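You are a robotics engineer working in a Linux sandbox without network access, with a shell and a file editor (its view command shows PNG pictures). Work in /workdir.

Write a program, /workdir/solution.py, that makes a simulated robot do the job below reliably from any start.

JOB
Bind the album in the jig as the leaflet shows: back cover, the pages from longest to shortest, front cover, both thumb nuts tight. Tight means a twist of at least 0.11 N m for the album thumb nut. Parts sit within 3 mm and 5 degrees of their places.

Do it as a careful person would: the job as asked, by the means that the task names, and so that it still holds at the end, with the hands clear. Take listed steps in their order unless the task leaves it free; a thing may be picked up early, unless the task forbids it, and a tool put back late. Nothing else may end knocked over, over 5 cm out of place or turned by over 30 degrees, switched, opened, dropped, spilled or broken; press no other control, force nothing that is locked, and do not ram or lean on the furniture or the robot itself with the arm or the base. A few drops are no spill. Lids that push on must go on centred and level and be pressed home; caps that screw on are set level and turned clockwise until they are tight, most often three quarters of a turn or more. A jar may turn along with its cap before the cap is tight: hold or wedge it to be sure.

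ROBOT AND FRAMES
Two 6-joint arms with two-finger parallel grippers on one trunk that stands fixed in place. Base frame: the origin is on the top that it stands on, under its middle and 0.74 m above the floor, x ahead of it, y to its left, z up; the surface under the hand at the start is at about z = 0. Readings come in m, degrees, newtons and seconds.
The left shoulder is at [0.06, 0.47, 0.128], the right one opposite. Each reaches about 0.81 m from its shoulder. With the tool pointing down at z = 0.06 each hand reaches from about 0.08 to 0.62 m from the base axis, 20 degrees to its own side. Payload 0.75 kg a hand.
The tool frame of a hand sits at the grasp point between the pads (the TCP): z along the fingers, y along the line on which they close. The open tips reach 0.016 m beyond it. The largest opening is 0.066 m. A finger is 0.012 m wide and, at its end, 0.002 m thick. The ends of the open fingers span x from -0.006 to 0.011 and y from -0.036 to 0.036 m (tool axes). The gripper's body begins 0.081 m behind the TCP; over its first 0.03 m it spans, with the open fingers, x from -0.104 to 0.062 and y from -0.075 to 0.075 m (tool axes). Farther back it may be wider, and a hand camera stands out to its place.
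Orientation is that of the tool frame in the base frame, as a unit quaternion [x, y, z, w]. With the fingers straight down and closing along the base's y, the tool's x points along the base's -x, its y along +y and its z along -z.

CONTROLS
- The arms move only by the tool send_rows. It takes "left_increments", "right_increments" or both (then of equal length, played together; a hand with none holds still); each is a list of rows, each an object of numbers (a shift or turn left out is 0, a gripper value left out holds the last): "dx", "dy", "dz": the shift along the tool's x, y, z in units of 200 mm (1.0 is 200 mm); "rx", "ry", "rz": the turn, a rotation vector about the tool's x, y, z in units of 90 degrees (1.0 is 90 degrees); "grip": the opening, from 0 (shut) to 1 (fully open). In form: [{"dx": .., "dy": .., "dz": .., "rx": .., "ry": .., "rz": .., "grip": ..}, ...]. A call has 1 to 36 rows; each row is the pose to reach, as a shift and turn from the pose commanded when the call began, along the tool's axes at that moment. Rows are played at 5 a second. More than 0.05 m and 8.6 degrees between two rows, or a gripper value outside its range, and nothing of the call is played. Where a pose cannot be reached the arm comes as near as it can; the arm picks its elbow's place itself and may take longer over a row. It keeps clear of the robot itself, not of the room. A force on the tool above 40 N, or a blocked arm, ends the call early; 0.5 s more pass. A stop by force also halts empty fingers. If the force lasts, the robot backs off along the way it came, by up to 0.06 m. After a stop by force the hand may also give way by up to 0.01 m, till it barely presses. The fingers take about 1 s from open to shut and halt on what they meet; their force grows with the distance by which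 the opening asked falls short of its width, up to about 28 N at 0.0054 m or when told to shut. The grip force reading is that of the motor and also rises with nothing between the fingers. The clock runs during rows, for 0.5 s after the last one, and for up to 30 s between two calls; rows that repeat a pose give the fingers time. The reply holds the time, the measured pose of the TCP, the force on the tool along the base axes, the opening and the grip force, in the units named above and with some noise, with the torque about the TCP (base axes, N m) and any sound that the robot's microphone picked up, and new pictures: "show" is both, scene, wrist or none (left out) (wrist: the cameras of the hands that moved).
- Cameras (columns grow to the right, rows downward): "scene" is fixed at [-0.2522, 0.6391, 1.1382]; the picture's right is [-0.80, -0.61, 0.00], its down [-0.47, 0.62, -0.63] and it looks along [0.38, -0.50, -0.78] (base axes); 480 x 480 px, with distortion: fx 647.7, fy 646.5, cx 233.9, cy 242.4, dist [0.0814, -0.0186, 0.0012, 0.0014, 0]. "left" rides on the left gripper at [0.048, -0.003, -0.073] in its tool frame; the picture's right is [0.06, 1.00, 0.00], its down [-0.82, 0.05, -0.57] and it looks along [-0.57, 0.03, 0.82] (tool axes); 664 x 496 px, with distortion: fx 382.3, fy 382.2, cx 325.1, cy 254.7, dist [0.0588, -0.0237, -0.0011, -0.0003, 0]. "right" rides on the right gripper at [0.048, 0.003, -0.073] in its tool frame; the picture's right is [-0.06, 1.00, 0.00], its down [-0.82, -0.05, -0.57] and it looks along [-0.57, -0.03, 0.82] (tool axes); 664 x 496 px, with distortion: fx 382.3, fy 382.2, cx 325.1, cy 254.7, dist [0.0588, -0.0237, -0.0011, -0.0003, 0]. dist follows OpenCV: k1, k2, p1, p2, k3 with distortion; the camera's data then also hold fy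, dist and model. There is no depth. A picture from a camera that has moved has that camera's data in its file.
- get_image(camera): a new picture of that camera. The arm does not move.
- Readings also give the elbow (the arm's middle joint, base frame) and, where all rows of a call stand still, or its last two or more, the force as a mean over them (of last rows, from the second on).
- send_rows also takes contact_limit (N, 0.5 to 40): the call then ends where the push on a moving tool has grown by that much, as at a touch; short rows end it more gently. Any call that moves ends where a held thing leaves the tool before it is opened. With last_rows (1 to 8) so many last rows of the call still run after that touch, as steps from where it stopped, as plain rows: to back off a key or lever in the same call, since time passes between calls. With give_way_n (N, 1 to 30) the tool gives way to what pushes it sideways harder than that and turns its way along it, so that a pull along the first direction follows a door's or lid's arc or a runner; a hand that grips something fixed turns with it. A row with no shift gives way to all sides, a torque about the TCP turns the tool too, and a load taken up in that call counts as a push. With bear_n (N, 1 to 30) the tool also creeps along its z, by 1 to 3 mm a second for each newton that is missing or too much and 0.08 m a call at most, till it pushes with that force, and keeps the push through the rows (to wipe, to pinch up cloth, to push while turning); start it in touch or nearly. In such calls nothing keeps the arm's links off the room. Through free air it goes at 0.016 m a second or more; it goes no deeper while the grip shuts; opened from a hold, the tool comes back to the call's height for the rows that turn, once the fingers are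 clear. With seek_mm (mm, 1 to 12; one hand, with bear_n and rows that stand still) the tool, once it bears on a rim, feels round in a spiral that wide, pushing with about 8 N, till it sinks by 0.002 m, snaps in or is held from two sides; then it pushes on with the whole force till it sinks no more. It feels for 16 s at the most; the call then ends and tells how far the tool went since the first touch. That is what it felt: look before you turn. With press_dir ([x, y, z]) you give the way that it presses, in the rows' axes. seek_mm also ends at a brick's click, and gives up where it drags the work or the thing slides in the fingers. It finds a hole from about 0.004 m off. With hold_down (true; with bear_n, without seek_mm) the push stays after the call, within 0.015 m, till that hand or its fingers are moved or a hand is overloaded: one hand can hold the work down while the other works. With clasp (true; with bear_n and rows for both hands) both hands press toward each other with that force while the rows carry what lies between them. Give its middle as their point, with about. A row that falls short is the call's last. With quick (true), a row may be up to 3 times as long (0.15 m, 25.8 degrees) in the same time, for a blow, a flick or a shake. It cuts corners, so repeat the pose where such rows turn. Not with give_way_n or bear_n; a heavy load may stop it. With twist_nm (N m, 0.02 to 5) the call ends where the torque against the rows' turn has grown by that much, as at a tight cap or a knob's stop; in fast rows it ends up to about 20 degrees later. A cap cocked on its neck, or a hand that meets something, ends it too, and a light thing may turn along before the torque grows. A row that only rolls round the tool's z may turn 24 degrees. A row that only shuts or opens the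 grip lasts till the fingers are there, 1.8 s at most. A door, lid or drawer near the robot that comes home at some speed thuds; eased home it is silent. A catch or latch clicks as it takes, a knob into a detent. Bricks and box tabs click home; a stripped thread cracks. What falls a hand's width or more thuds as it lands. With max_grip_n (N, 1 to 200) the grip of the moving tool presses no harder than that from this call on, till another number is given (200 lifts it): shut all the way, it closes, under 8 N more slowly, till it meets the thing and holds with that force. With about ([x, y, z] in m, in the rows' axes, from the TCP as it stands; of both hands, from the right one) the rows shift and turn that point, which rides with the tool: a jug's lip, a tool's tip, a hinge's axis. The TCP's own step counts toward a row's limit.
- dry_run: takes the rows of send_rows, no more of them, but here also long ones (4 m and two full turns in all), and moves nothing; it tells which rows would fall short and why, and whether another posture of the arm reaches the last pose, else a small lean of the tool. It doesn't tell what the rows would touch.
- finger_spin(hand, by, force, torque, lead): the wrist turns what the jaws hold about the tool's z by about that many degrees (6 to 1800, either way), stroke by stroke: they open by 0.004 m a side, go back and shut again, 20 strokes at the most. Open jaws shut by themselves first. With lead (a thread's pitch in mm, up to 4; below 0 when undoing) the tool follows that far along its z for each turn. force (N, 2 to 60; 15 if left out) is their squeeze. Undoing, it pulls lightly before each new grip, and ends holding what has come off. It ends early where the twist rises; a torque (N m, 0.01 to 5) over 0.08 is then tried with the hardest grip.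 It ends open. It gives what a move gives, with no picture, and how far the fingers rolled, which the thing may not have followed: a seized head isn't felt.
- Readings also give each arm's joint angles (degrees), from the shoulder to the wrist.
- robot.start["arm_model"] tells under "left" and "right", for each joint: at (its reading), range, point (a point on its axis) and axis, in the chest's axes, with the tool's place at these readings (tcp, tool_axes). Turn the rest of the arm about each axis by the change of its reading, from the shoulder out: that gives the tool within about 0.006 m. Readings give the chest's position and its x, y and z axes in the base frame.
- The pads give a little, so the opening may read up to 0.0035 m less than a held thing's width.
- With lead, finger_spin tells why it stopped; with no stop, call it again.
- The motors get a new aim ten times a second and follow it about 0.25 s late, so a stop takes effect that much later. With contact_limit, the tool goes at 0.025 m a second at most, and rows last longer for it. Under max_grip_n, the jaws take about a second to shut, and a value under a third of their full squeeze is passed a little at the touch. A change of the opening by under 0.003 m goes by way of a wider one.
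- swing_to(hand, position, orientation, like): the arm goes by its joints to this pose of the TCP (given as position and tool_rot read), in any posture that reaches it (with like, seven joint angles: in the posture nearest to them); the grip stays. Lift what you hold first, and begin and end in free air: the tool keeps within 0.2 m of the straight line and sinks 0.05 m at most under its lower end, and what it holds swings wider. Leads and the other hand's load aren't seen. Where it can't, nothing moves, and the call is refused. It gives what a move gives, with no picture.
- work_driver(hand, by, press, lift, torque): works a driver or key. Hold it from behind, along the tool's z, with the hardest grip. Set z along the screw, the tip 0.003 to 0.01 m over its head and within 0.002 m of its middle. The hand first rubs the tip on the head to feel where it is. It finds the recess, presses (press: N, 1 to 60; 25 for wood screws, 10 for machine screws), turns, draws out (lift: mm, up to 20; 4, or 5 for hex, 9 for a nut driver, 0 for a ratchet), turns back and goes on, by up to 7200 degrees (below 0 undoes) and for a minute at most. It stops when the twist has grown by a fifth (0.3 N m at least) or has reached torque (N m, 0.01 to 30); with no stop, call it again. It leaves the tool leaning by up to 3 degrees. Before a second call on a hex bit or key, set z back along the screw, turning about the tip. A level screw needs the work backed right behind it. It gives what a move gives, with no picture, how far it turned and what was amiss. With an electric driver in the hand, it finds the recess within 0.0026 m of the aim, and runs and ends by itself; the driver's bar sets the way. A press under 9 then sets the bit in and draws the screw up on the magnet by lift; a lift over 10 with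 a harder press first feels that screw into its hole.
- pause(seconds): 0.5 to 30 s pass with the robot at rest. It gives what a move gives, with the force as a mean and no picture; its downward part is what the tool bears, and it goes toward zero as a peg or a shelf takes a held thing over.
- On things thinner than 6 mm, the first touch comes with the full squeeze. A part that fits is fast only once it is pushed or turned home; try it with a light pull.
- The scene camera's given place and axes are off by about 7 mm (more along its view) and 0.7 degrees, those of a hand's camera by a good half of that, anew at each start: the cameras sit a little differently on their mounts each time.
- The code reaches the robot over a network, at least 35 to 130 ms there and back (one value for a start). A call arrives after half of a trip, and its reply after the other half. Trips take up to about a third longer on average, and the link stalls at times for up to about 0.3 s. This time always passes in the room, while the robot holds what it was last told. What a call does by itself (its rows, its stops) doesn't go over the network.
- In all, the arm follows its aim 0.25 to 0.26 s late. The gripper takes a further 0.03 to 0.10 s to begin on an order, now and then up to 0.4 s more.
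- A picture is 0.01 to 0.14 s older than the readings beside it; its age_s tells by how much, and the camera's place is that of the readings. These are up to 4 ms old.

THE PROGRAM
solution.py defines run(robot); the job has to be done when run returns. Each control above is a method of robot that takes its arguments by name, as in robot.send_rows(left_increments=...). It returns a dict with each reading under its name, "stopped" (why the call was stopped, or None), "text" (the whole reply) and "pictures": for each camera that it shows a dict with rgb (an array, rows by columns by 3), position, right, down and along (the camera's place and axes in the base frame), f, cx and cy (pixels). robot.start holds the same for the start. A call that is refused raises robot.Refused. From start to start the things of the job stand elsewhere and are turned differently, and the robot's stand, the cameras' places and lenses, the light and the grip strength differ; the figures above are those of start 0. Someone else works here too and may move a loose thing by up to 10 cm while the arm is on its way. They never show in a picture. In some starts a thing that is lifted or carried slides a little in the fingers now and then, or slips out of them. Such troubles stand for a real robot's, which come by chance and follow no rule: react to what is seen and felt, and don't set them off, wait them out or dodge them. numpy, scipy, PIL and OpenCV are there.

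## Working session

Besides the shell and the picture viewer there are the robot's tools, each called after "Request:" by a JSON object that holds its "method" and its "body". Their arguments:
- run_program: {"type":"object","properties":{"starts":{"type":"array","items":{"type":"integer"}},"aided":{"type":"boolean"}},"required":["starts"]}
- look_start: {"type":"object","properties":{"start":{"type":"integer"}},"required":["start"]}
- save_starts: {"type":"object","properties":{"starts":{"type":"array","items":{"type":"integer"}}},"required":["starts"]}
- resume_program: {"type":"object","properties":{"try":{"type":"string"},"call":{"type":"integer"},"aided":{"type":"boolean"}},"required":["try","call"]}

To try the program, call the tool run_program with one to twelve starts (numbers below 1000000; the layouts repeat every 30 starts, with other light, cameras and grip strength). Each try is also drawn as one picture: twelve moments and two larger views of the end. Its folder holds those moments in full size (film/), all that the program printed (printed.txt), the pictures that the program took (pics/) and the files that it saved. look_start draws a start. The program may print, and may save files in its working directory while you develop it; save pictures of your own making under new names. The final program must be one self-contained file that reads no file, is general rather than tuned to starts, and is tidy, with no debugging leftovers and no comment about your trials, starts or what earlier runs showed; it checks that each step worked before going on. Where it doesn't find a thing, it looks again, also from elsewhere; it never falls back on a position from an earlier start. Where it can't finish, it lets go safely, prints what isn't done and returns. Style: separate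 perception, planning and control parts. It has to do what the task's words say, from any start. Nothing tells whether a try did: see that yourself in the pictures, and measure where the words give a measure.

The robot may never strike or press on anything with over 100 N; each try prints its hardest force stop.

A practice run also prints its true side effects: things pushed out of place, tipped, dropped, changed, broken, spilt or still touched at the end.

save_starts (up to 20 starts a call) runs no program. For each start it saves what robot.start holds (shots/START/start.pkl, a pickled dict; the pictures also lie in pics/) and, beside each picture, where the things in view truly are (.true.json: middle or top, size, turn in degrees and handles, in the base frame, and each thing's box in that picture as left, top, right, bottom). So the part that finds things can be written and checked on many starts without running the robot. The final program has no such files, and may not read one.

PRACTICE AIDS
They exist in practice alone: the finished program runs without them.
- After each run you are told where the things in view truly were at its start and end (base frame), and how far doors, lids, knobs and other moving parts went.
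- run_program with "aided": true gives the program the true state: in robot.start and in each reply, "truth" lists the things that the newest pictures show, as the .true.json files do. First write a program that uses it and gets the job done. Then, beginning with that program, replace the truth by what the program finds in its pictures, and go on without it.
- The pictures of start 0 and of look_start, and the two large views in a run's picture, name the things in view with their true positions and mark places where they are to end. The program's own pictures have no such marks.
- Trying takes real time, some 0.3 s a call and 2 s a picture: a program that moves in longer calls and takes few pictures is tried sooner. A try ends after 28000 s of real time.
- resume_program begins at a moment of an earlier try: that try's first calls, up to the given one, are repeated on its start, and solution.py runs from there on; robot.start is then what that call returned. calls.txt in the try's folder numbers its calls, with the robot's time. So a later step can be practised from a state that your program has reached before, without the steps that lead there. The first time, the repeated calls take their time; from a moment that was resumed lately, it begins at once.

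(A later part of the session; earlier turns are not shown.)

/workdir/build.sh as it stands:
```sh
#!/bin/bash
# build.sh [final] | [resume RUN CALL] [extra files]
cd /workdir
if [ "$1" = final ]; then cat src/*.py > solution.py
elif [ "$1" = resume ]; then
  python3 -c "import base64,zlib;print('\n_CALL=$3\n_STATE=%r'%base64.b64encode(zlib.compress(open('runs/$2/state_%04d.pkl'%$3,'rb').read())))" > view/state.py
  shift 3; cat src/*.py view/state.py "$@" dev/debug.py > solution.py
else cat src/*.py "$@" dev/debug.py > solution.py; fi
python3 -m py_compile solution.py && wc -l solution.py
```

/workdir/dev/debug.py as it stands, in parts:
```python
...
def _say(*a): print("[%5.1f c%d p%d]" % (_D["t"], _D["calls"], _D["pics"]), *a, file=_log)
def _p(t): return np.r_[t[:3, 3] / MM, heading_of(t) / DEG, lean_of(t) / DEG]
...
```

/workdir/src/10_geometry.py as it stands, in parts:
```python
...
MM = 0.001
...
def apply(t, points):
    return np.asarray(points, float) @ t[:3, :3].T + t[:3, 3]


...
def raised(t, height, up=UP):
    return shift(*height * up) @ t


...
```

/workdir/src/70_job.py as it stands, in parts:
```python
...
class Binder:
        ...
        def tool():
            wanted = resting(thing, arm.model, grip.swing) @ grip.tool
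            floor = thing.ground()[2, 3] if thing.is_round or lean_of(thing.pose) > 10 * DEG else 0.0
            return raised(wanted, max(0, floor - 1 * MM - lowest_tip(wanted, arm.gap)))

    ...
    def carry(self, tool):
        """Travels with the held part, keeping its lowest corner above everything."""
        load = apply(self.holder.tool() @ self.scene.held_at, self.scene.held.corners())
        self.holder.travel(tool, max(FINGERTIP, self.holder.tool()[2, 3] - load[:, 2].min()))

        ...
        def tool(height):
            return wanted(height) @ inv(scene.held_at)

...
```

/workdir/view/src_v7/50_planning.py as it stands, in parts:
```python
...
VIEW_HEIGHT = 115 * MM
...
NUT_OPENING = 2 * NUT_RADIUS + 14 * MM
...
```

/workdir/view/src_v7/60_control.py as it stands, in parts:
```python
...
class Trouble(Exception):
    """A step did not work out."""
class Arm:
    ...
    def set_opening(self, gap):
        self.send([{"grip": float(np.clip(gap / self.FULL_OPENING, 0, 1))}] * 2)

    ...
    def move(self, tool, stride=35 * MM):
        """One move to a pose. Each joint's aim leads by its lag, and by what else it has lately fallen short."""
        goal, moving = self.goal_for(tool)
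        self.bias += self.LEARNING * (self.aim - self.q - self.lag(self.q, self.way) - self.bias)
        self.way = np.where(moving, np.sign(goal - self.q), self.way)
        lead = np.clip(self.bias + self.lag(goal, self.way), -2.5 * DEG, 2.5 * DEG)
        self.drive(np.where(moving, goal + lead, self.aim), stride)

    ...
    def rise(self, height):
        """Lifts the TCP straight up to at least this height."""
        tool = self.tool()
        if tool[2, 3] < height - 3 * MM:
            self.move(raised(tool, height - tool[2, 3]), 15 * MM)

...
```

Request:
{"method": "resume_program", "body": {"try": "041_start97", "call": 502}}

```text
start 97: the program ran to its end; ended at 1193 s after 312 calls; force stops 0; side effects: none; picture: runs/042_start97/film.png
truly, at the start (base frame, m): binding jig middle [0.235, 0.02, 0.013], turned -90.0 degrees; album back cover middle [0.28, 0.194, 0.034], turned 4.0 degrees; album page middle [0.264, -0.294, 0.018], turned 4.0 degrees; album page middle [0.253, -0.142, 0.018], turned 4.0 degrees; album page middle [0.265, 0.422, 0.018], turned 4.0 degrees; album page middle [0.27, -0.37, 0.018], turned 4.0 degrees; album page middle [0.259, -0.218, 0.018], turned 4.0 degrees; album page middle [0.275, 0.27, 0.018], turned 4.0 degrees; album front cover middle [0.27, 0.346, 0.018], turned 4.0 degrees; album thumb nut middle [0.144, 0.241, 0.013], turned 171.0 degrees; album thumb nut middle [0.136, -0.206, 0.013], turned 169.0 degrees; album leaflet middle [0.536, 0.006, 0.133], turned -89.0 degrees; first album board middle [0.248, 0.307, 0.008], turned -86.0 degrees; second album board middle [0.236, -0.258, 0.008], turned -86.0 degrees
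truly, at the end (base frame, m): binding jig middle [0.235, 0.02, 0.013], turned -90.0 degrees; album back cover middle [0.235, 0.02, 0.04], turned -90.0 degrees; album page middle [0.222, 0.037, 0.028], turned -91.0 degrees; album page middle [0.223, 0.034, 0.031], turned -90.0 degrees; album page middle [0.235, 0.035, 0.034], turned -89.0 degrees; album page middle [0.236, 0.04, 0.037], turned -90.0 degrees; album page middle [0.236, 0.045, 0.04], turned -90.0 degrees; album page middle [0.222, 0.045, 0.043], turned -92.0 degrees; album front cover middle [0.211, 0.043, 0.046], turned -92.0 degrees; album thumb nut middle [0.144, 0.241, 0.013], turned 171.0 degrees; album thumb nut middle [0.225, 0.017, 0.055], turned 60.0 degrees; first album board middle [0.248, 0.307, 0.008], turned -86.0 degrees; album leaflet middle [0.536, 0.006, 0.133], turned -89.0 degrees; second album board middle [0.234, -0.259, 0.008], turned -85.0 degrees
the first thumb nut lies askew in the fingers
the first thumb nut has missed its post; lifting it again
the first thumb nut has missed its post; lifting it again
the front cover has moved
the first thumb nut has missed its post; lifting it again
the first thumb nut has missed its post; lifting it again
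the first thumb nut is not seen on its post
the first thumb nut lies another way than it seemed
the first thumb nut is not seen on its post
the first thumb nut lies another way than it seemed
^^^^^^^^^^^^^^^^^^^^^^^^^^^^^^^^^^^^^^^^^^^^^^^^^^^^^^^^^
  File "solution.py", line 1323, in send
    reply = self.read(self.robot.send_rows(**{self.side + "_increments": rows}, **options))
                      ~~~~~~~~~~~~~~~~~~~~^^^^^^^^^^^^^^^^^^^^^^^^^^^^^^^^^^^^^^^^^^^^^^^^
  File "solution.py", line 1927, in g
    if _D["t"] - s.start["t"] > _LIMITS[0] or _D["troubles"] > _LIMITS[1]: raise RuntimeError("practice budget used up")
                                                                           ^^^^^^^^^^^^^^^^^^^^^^^^^^^^^^^^^^^^^^^^^^^^^
RuntimeError: practice budget used up
```

View /workdir/runs/042_start97/film.png

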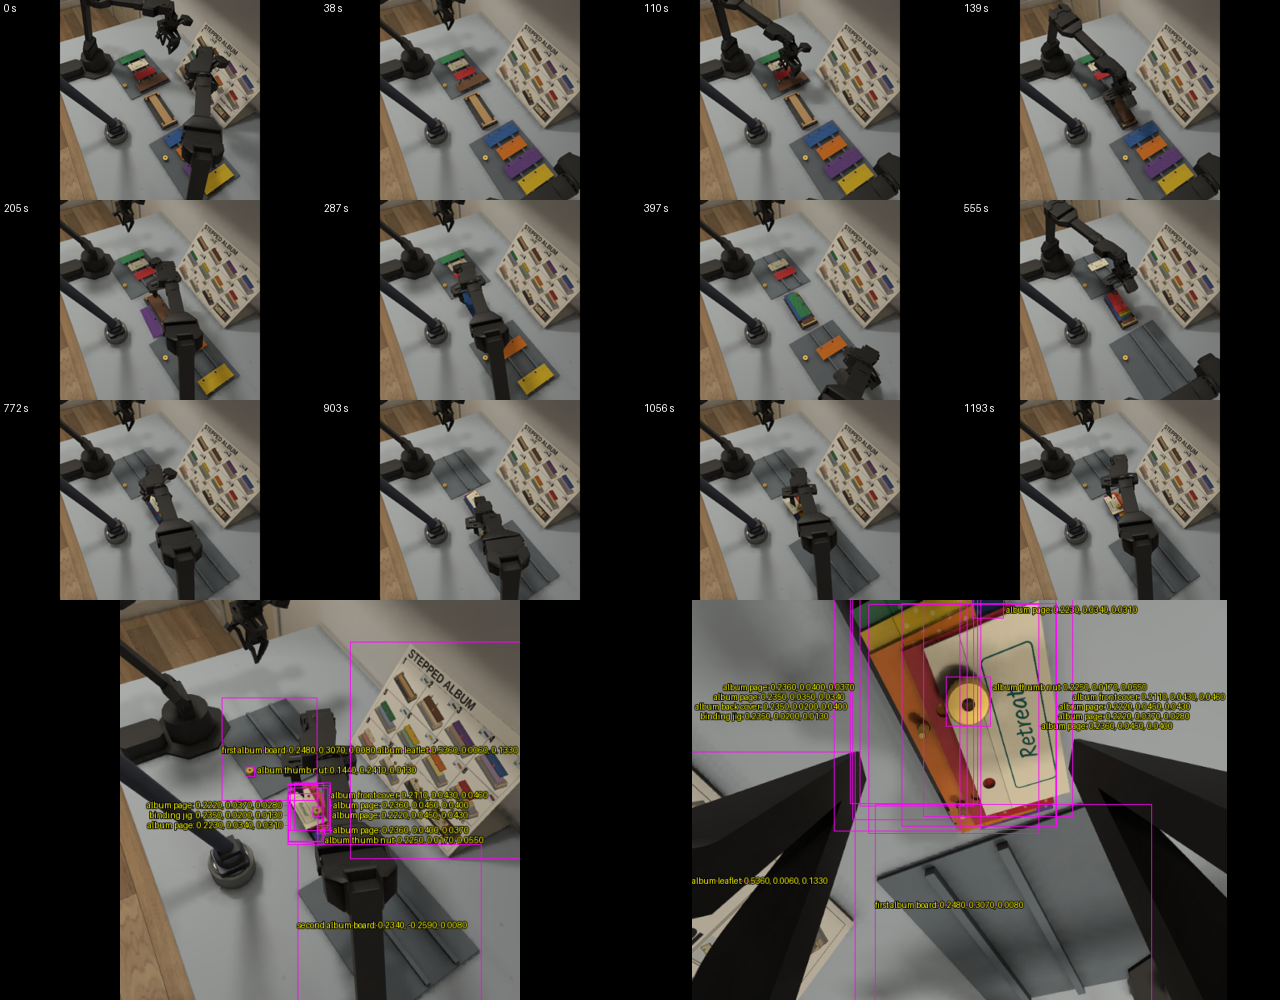

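```bash
cd /workdir && grep -E "STEP|PRINT|PICK|find|held|noticed" runs/042_start97/log.txt | head -50 | cut -c1-190
```

```text
[818.8 c505 p1]   find first thumb nut pic 1 [185.7  -99.38  -1.65  -0.91   0.  ]
[818.8 c505 p1] STEP first thumb nut
[824.0 c508 p2]   noticed [('front cover', array([231.88,  56.1 ,  44.67, -87.98,   0.01]))] misfits [2.91]
[824.0 c508 p2] PICK first thumb nut right [185.69 -99.39  -1.64  -2.23   0.  ] grip [ -0.   0. -21.   0.   0.   0.] cost 0.0 lean 0
[827.9 c511 p3]   noticed [('front cover', array([229.22,  48.1 ,  44.75, -87.64,   0.01]))] misfits [ 1.54 34.66]
[832.8 c514 p4]   noticed [] misfits [4.79]
[847.9 c527 p5]   held True [  1.28  -0.01 -20.68  -0.99  -7.23  -0.14]
[853.3 c531 p6]   held True [  1.11  -0.02 -20.53  -0.42  -7.62  -0.24]
[853.3 c531 p6]   noticed [('front cover', array([231.89,  48.95,  44.74, -87.99,   0.02]))] misfits [4.03]
[859.8 c537 p7]   held True [  1.07   0.02 -20.45   0.11  -7.68  -0.28]
[859.8 c537 p7] PRINT the first thumb nut lies askew in the fingers
[878.6 c551 p8]   find first thumb nut pic 8 [185.73 -99.83   0.77   0.38   0.  ]
[878.6 c551 p8] STEP first thumb nut
[884.0 c554 p9]   noticed [('front cover', array([231.88,  50.85,  44.66, -87.98,   0.01]))] misfits [3.07]
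[884.0 c554 p9] PICK first thumb nut right [185.72 -99.84   0.77   0.99   0.  ] grip [ -0.   0. -21.   0.   0.   0.] cost 0.0 lean 0
[887.9 c557 p10]   noticed [] misfits [0.98]
[892.4 c560 p11]   noticed [] misfits [0.89]
[907.3 c573 p12]   held True [  1.53   0.09 -22.23  -0.76  -1.     0.12]
[912.5 c577 p13]   held True [  1.39  -0.02 -22.02  -1.14  -1.5    0.08]
[912.5 c577 p13]   noticed [('front cover', array([232.12,  49.61,  44.67, -88.  ,   0.02]))] misfits [4.51]
[920.0 c584 p14]   held True [  1.43  -0.08 -22.1   -1.83  -1.6    0.07]
[925.4 c590 p15]   held True [  1.25  -0.08 -21.77  -2.06  -1.72   0.07]
[925.4 c590 p15] PRINT the first thumb nut has missed its post; lifting it again
[928.2 c593 p16]   held True [  1.44  -0.1  -22.2   -1.79  -1.3    0.08]
[930.6 c596 p17]   held True [  1.32  -0.01 -21.96  -0.95  -1.24   0.07]
[930.6 c596 p17]   noticed [('front cover', array([231.77,  49.33,  44.64, -88.08,   0.03]))] misfits [4.83]
[936.0 c601 p18]   held True [  1.38  -0.09 -22.04  -1.9   -1.51   0.07]
[945.4 c611 p19]   held True [  1.09  -0.09 -21.7   -2.13  -0.82   0.08]
[945.4 c611 p19] PRINT the first thumb nut has missed its post; lifting it again
[948.1 c614 p20]   held True [  0.99  -0.08 -21.56  -1.6   -0.56   0.09]
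[951.5 c618 p21]   held True [  1.1   -0.05 -21.76  -1.3   -0.67   0.08]
[951.5 c618 p21]   find front cover pic 21 [216.81  48.3   44.63 -86.89   0.01]
[951.5 c618 p21]   noticed [('front cover', array([216.81,  48.3 ,  44.63, -86.89,   0.01]))] misfits [21.07]
[951.5 c618 p21] PRINT the front cover has moved
[969.0 c630 p22]   find first thumb nut pic 22 [185.54 -96.88   1.38   0.17   0.  ]
[969.0 c630 p22] STEP first thumb nut
[974.2 c633 p23]   noticed [('front cover', array([217.72,  48.47,  44.63, -85.65,   0.  ]))] misfits [13.22]
[974.2 c633 p23] PICK first thumb nut right [185.53 -96.9    1.38   0.52   0.  ] grip [ -0.   0. -21.   0.   0.   0.] cost 0.0 lean 0
[978.4 c636 p24]   noticed [] misfits [0.72]
[983.1 c639 p25]   noticed [] misfits [0.55]
[997.8 c652 p26]   held True [  0.16   0.23 -22.45   0.18  -1.12   0.12]
[1003.2 c656 p27]   held True [  0.01   0.18 -22.23   0.24  -1.31   0.13]
[1003.2 c656 p27]   noticed [('front cover', array([217.59,  47.86,  44.64, -86.5 ,   0.01]))] misfits [14.66]
[1011.3 c664 p28]   held True [  0.05   0.19 -22.35   0.1   -1.25   0.14]
[1017.6 c671 p29]   held True [  0.29  -0.01 -22.31  -1.    -2.49   0.12]
[1017.6 c671 p29] PRINT the first thumb nut has missed its post; lifting it again
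[1020.6 c674 p30]   held True [  0.31   0.02 -22.38  -0.71  -2.07   0.11]
[1022.9 c677 p31]   held True [  0.12   0.05 -22.    -0.51  -2.37   0.11]
[1022.9 c677 p31]   noticed [('front cover', array([216.87,  47.9 ,  44.63, -86.39,   0.  ]))] misfits [15.46]
[1028.7 c682 p32]   held True [  0.26   0.03 -22.26  -0.56  -2.32   0.13]
```

```bash
cd /workdir && cat dev/drop2.py; cat dev/topple.py | head -40
```

```text
_LIMITS = (2600, 26)
_dropped = set()
_again = Binder.see_album_again
def _drop(b, tools):
    part, arm = b.scene.held, b.holder
    k = (b.scene.sheets + b.scene.nuts).index(part)
    rng = np.random.default_rng(int(abs(b.scene.sheets[0].home[1, 3]) * 1e6) + k)
    if k not in _dropped and (part.is_round or rng.uniform() < 0.3):
        share = rng.uniform(0.1, 1.0) if part.is_round else rng.uniform(0.6, 1.0)
        _dropped.add(k)
        here, there = arm.tool(), tools[0]
        q = arm.model.readings_for(raised(here, there[2, 3] - here[2, 3])); q2 = arm.model.readings_for(there)
        mid = arm.model.tool(q + share * (q2 - q)); mid[:3, 3] = here[:3, 3] + share * (there - here)[:3, 3]; mid[2, 3] = there[2, 3]
        b.carry(mid); _say("DROP", part.name, round(share, 2), _p(arm.tool() @ b.scene.held_at))
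        arm.set_opening(NUT_OPENING if part.is_round else arm.FULL_OPENING); arm.set_opening(0)
        raise Trouble("dropped on purpose")
    _dropped.add(k)
    _again(b, tools)
Binder.see_album_again = _drop


_LIMITS = (1500, 14)
def _topple(b, nut):
    s = b.scene; head = shift(z=9 * MM)
    b.locate(nut)
    side = "left" if nut.pose[1, 3] > 0 else "right"
    arm = b.use(side)
    arm.travel(flat(facing_out(arm.model, nut.pose[:3, 3])) @ hand_pose(-0.02, 0, 0.1, 0)); b.see(nut, [arm.look()])
    home = nut.home; nut.home = None
    nut.landmark.pose = nut.pose @ head @ turn("y", np.pi) @ inv(head)
    grip, end = plan_righting(b.models, s, nut)
    end = end @ grip.tool; _say("TOPPLE", nut.name, grip.side, grip.cost)
    arm = b.use(grip.side)
    tool = resting(nut, arm.model, grip.swing) @ grip.tool
    s.sightings = [x for x in s.sightings if x.landmark is not nut.landmark]
    nut.lose(); nut.home = home
    arm.travel(tool @ shift(z=-90 * MM)); arm.set_opening(NUT_OPENING); arm.move(tool @ shift(z=-30 * MM), 20 * MM); arm.line_up(raised(tool, 14 * MM), 1.5 * MM); arm.lower(tool)
    arm.set_opening(0); arm.rise(0.09); arm.move(raised(end, 70 * MM)); arm.move(raised(end, 20 * MM), 20 * MM); arm.lower(raised(end, 1 * MM)); arm.withdraw(NUT_OPENING)
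    b.locate(nut); _say("TOPPLED", nut.name, _p(nut.pose), "z axis", nut.pose[:3, 2])
def _right(b, nut):
    b.locate(nut)
    for _ in range(2):
        if not is_upright(nut.pose):
            b.turn_up(nut); _say("TURNED", nut.name, _p(nut.pose), "z axis", nut.pose[:3, 2])
    if not is_upright(nut.pose): raise Trouble("not upright")
def _bind(b):
    b.persist(b.survey); _dump(b)
    b.scene.post_under = lambda nut: None
    for nut, times in zip(b.scene.nuts * 2, (1, 2, 2, 1)):
        if nut.home is None and nut.landmark: nut.home = flat(nut.pose, nut.pose[2, 3])
        for k in range(times): b.persist(_topple, b, nut)
        _say("RIGHTED" if b.persist(_right, b, nut) else "FAILED")
    b.persist(b.finish)
Binder.bind = _bind
```

```bash
cd /workdir && cat > dev/drop3.py <<'E'

_LIMITS = (2600, 22)
_dropped = []
_again = Binder.see_album_again
def _drop(b, tools):
    part, arm = b.scene.held, b.holder
    if part.is_round and _dropped.count(part.name) < 1:
        _dropped.append(part.name)
        rng = np.random.default_rng(int(abs(b.scene.sheets[0].home[1, 3]) * 1e6) + len(_dropped))
        spot = apply(b.scene.album.pose, np.array([rng.uniform(0.035, 0.105), rng.uniform(-0.015, 0.015), 0]))
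        mid = tools[0].copy(); mid[:2, 3] += spot[:2] - (mid @ b.scene.held_at)[:2, 3]
        b.carry(mid); b.holder.move(raised(mid, -15 * MM)); _say("DROP", part.name, _p(arm.tool() @ b.scene.held_at))
        arm.set_opening(NUT_OPENING); arm.rise(VIEW_HEIGHT); arm.set_opening(0)
        raise Trouble("dropped on purpose")
    _again(b, tools)
Binder.see_album_again = _drop
E
./build.sh dev/drop3.py
```

```text
2018 solution.py
```

Request:
{"method": "run_program", "body": {"starts": [97,8,5,13,21,26]}}

```text
start 97: the program ran to its end; ended at 1229 s after 870 calls; force stops 0; side effects: none; picture: runs/043_start97/film.png
truly, at the start (base frame, m): binding jig middle [0.235, 0.02, 0.013], turned -90.0 degrees; album back cover middle [0.28, 0.194, 0.034], turned 4.0 degrees; album page middle [0.264, -0.294, 0.018], turned 4.0 degrees; album page middle [0.253, -0.142, 0.018], turned 4.0 degrees; album page middle [0.265, 0.422, 0.018], turned 4.0 degrees; album page middle [0.27, -0.37, 0.018], turned 4.0 degrees; album page middle [0.259, -0.218, 0.018], turned 4.0 degrees; album page middle [0.275, 0.27, 0.018], turned 4.0 degrees; album front cover middle [0.27, 0.346, 0.018], turned 4.0 degrees; album thumb nut middle [0.144, 0.241, 0.013], turned 171.0 degrees; album thumb nut middle [0.136, -0.206, 0.013], turned 169.0 degrees; album leaflet middle [0.536, 0.006, 0.133], turned -89.0 degrees; first album board middle [0.248, 0.307, 0.008], turned -86.0 degrees; second album board middle [0.236, -0.258, 0.008], turned -86.0 degrees
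truly, at the end (base frame, m): binding jig middle [0.235, 0.02, 0.013], turned -90.0 degrees; album back cover middle [0.235, 0.02, 0.04], turned -90.0 degrees; album page middle [0.236, 0.024, 0.028], turned -89.0 degrees; album page middle [0.236, 0.029, 0.031], turned -90.0 degrees; album page middle [0.236, 0.035, 0.034], turned -90.0 degrees; album page middle [0.235, 0.04, 0.037], turned -91.0 degrees; album page middle [0.236, 0.045, 0.04], turned -91.0 degrees; album page middle [0.236, 0.05, 0.043], turned -90.0 degrees; album front cover middle [0.236, 0.055, 0.046], turned -90.0 degrees; album thumb nut middle [0.254, 0.084, 0.055], turned -165.0 degrees; album thumb nut middle [0.254, 0.024, 0.055], turned -124.0 degrees; first album board middle [0.248, 0.307, 0.008], turned -86.0 degrees; second album board middle [0.236, -0.258, 0.008], turned -86.0 degrees
the first thumb nut is not seen where it was
dropped on purpose
the first thumb nut is not seen in the fingers
the right arm stopped: stopped in row 2 (right hand): the held thing left the tool; the commanded pose is now the measured one
dropped on purpose

start 8: the program ran to its end; ended at 1295 s after 895 calls; force stops 0; side effects: none; picture: runs/043_start8/film.png
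truly, at the start (base frame, m): binding jig middle [0.335, -0.03, 0.013], turned -90.0 degrees; album back cover middle [0.358, 0.13, 0.034], turned -1.0 degrees; album page middle [0.388, -0.375, 0.018], turned -2.0 degrees; album page middle [0.392, -0.223, 0.018], turned -2.0 degrees; album page middle [0.362, 0.358, 0.018], turned -1.0 degrees; album page middle [0.386, -0.451, 0.018], turned -2.0 degrees; album page middle [0.39, -0.299, 0.018], turned -2.0 degrees; album page middle [0.359, 0.206, 0.018], turned -1.0 degrees; album front cover middle [0.361, 0.282, 0.018], turned -1.0 degrees; album thumb nut middle [0.236, 0.17, 0.013], turned -91.0 degrees; album thumb nut middle [0.277, -0.24, 0.013], turned 67.0 degrees; first album board middle [0.335, 0.244, 0.008], turned -91.0 degrees; second album board middle [0.364, -0.336, 0.008], turned -92.0 degrees; album leaflet middle [0.625, -0.03, 0.133], turned -90.0 degrees
truly, at the end (base frame, m): binding jig middle [0.334, -0.031, 0.013], turned -90.0 degrees; album back cover middle [0.334, -0.031, 0.04], turned -91.0 degrees; album page middle [0.334, -0.027, 0.028], turned -90.0 degrees; album page middle [0.334, -0.022, 0.031], turned -91.0 degrees; album page middle [0.334, -0.016, 0.034], turned -91.0 degrees; album page middle [0.335, -0.011, 0.037], turned -90.0 degrees; album page middle [0.335, -0.007, 0.04], turned -90.0 degrees; album page middle [0.334, -0.002, 0.043], turned -90.0 degrees; album front cover middle [0.335, 0.003, 0.046], turned -91.0 degrees; album thumb nut middle [0.354, 0.033, 0.055], turned 79.0 degrees; album thumb nut middle [0.353, -0.027, 0.055], turned 38.0 degrees; second album board middle [0.364, -0.336, 0.008], turned -92.0 degrees; first album board middle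 [0.335, 0.244, 0.008], turned -91.0 degrees
dropped on purpose
dropped on purpose
the second thumb nut lies another way than it seemed
the second thumb nut lies another way than it seemed
the second thumb nut lies another way than it seemed
the second thumb nut lies another way than it seemed

start 5: the program ran to its end; ended at 1199 s after 858 calls; force stops 0; side effects: none; picture: runs/043_start5/film.png
truly, at the start (base frame, m): binding jig middle [0.285, -0.03, 0.013], turned -90.0 degrees; album back cover middle [0.339, 0.148, 0.034], turned 5.0 degrees; album page middle [0.306, -0.366, 0.018], turned -12.0 degrees; album page middle [0.337, -0.217, 0.018], turned -12.0 degrees; album page middle [0.32, 0.375, 0.018], turned 5.0 degrees; album page middle [0.291, -0.44, 0.018], turned -12.0 degrees; album page middle [0.322, -0.291, 0.018], turned -12.0 degrees; album page middle [0.333, 0.223, 0.018], turned 5.0 degrees; album front cover middle [0.326, 0.299, 0.018], turned 5.0 degrees; album thumb nut middle [0.214, 0.175, 0.013], turned -85.0 degrees; album thumb nut middle [0.21, -0.229, 0.013], turned -102.0 degrees; second album board middle [0.29, -0.323, 0.008], turned -102.0 degrees; album leaflet middle [0.583, -0.024, 0.133], turned -90.0 degrees; first album board middle [0.305, 0.259, 0.008], turned -85.0 degrees
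truly, at the end (base frame, m): binding jig middle [0.284, -0.029, 0.013], turned -90.0 degrees; album back cover middle [0.284, -0.029, 0.04], turned -90.0 degrees; album page middle [0.285, -0.025, 0.028], turned -90.0 degrees; album page middle [0.284, -0.02, 0.031], turned -90.0 degrees; album page middle [0.284, -0.015, 0.034], turned -90.0 degrees; album page middle [0.284, -0.009, 0.037], turned -91.0 degrees; album page middle [0.285, -0.005, 0.04], turned -91.0 degrees; album page middle [0.285, 0.0, 0.043], turned -91.0 degrees; album front cover middle [0.285, 0.004, 0.046], turned -91.0 degrees; album thumb nut middle [0.304, 0.035, 0.055], turned -104.0 degrees; album thumb nut middle [0.303, -0.025, 0.055], turned 86.0 degrees; second album board middle [0.29, -0.323, 0.008], turned -102.0 degrees; first album board middle [0.305, 0.259, 0.008], turned -85.0 degrees
dropped on purpose
dropped on purpose
the fingers did not get down to the second thumb nut
the second thumb nut has missed its post; lifting it again

start 13: the program ran to its end; ended at 816 s after 564 calls; force stops 0; side effects: none; picture: runs/043_start13/film.png
truly, at the start (base frame, m): binding jig middle [0.298, -0.012, 0.013], turned -19.0 degrees; album back cover middle [0.35, 0.137, 0.034], turned 3.0 degrees; album page middle [0.326, -0.355, 0.018], turned -9.0 degrees; album page middle [0.35, -0.205, 0.018], turned -9.0 degrees; album page middle [0.337, 0.365, 0.018], turned 3.0 degrees; album page middle [0.313, -0.43, 0.018], turned -9.0 degrees; album page middle [0.338, -0.28, 0.018], turned -9.0 degrees; album page middle [0.346, 0.213, 0.018], turned 3.0 degrees; album front cover middle [0.342, 0.289, 0.018], turned 3.0 degrees; album thumb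 nut middle [0.226, 0.169, 0.013], turned -87.0 degrees; album thumb nut middle [0.224, -0.223, 0.013], turned -99.0 degrees; first album board middle [0.319, 0.25, 0.008], turned -87.0 degrees; second album board middle [0.307, -0.314, 0.008], turned -99.0 degrees; album leaflet middle [0.582, -0.049, 0.133], turned -88.0 degrees
truly, at the end (base frame, m): binding jig middle [0.298, -0.012, 0.013], turned -19.0 degrees; album back cover middle [0.269, -0.27, 0.031], turned -27.0 degrees; album page middle [0.267, -0.269, 0.019], turned -27.0 degrees; album page middle [0.263, -0.266, 0.022], turned -27.0 degrees; album page middle [0.258, -0.264, 0.024], turned -27.0 degrees; album page middle [0.253, -0.262, 0.027], turned -27.0 degrees; album page middle [0.248, -0.26, 0.029], turned -27.0 degrees; album page middle [0.243, -0.258, 0.032], turned -27.0 degrees; album front cover middle [0.237, -0.255, 0.034], turned -27.0 degrees; album thumb nut middle [0.226, 0.169, 0.013], turned -87.0 degrees; album thumb nut middle [0.219, -0.224, 0.047], turned 171.0 degrees; second album board middle [0.308, -0.317, 0.008], turned -99.0 degrees; first album board middle [0.319, 0.25, 0.008], turned -87.0 degrees
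dropped on purpose
the first thumb nut has missed its post; lifting it again
the front cover is not seen where it was
the first thumb nut is not seen on its post
no arm can take the first thumb nut to its place
no arm can take the first thumb nut to its place
no arm can take the first thumb nut to its place
no arm can take the first thumb nut to its place
no arm can take the first thumb nut to its place
no arm can take the first thumb nut to its place
no arm can take the first thumb nut to its place
not done: first thumb nut, second thumb nut

start 21: the program ran to its end; ended at 1272 s after 887 calls; force stops 0; side effects: none; picture: runs/043_start21/film.png
truly, at the start (base frame, m): binding jig middle [0.285, -0.08, 0.013], turned -90.0 degrees; album back cover middle [0.313, 0.102, 0.034], turned 3.0 degrees; album page middle [0.338, -0.395, 0.018], turned 4.0 degrees; album page middle [0.327, -0.244, 0.018], turned 4.0 degrees; album page middle [0.299, 0.329, 0.018], turned 3.0 degrees; album page middle [0.344, -0.471, 0.018], turned 4.0 degrees; album page middle [0.333, -0.319, 0.018], turned 4.0 degrees; album page middle [0.308, 0.177, 0.018], turned 3.0 degrees; album front cover middle [0.304, 0.253, 0.018], turned 3.0 degrees; album thumb nut middle [0.189, 0.132, 0.013], turned -87.0 degrees; album thumb nut middle [0.208, -0.29, 0.013], turned -86.0 degrees; second album board middle [0.311, -0.359, 0.008], turned -86.0 degrees; first album board middle [0.281, 0.214, 0.008], turned -87.0 degrees; album leaflet middle [0.566, -0.064, 0.133], turned -88.0 degrees
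truly, at the end (base frame, m): binding jig middle [0.285, -0.08, 0.013], turned -90.0 degrees; album back cover middle [0.285, -0.079, 0.04], turned -90.0 degrees; album page middle [0.285, -0.074, 0.028], turned -90.0 degrees; album page middle [0.284, -0.069, 0.031], turned -90.0 degrees; album page middle [0.285, -0.064, 0.034], turned -90.0 degrees; album page middle [0.285, -0.06, 0.037], turned -89.0 degrees; album page middle [0.285, -0.055, 0.04], turned -89.0 degrees; album page middle [0.285, -0.05, 0.043], turned -90.0 degrees; album front cover middle [0.285, -0.044, 0.046], turned -90.0 degrees; album thumb nut middle [0.304, -0.015, 0.055], turned -100.0 degrees; album thumb nut middle [0.304, -0.075, 0.055], turned -103.0 degrees; second album board middle [0.311, -0.359, 0.008], turned -86.0 degrees; first album board middle [0.281, 0.214, 0.008], turned -87.0 degrees
the red page is caught; lifting it again
dropped on purpose
dropped on purpose

start 26: the program ran to its end; ended at 1222 s after 826 calls; force stops 0; side effects: none; picture: runs/043_start26/film.png
truly, at the start (base frame, m): binding jig middle [0.335, 0.07, 0.013], turned -90.0 degrees; album back cover middle [0.346, 0.244, 0.034], turned -5.0 degrees; album page middle [0.39, -0.251, 0.018], turned 4.0 degrees; album page middle [0.379, -0.099, 0.018], turned 4.0 degrees; album page middle [0.367, 0.471, 0.018], turned -5.0 degrees; album page middle [0.395, -0.327, 0.018], turned 4.0 degrees; album page middle [0.385, -0.175, 0.018], turned 4.0 degrees; album page middle [0.353, 0.32, 0.018], turned -5.0 degrees; album front cover middle [0.36, 0.396, 0.018], turned -5.0 degrees; album thumb nut middle [0.228, 0.293, 0.013], turned -95.0 degrees; album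 thumb nut middle [0.26, -0.145, 0.013], turned -86.0 degrees; second album board middle [0.362, -0.215, 0.008], turned -86.0 degrees; first album board middle [0.332, 0.36, 0.008], turned -95.0 degrees; album leaflet middle [0.615, 0.082, 0.133], turned -92.0 degrees
truly, at the end (base frame, m): binding jig middle [0.332, 0.071, 0.013], turned -92.0 degrees; album back cover middle [0.332, 0.072, 0.04], turned -92.0 degrees; album page middle [0.331, 0.075, 0.028], turned -92.0 degrees; album page middle [0.333, 0.08, 0.031], turned -92.0 degrees; album page middle [0.333, 0.09, 0.037], turned -92.0 degrees; album page middle [0.333, 0.095, 0.04], turned -92.0 degrees; album page middle [0.332, 0.101, 0.043], turned -92.0 degrees; album front cover middle [0.333, 0.105, 0.046], turned -93.0 degrees; album thumb nut middle [0.353, 0.135, 0.055], turned -60.0 degrees; album thumb nut middle [0.351, 0.075, 0.055], turned 161.0 degrees; first album board middle [0.332, 0.36, 0.008], turned -95.0 degrees; second album board middle [0.362, -0.215, 0.008], turned -86.0 degrees
dropped on purpose
the first thumb nut has moved
dropped on purpose
```

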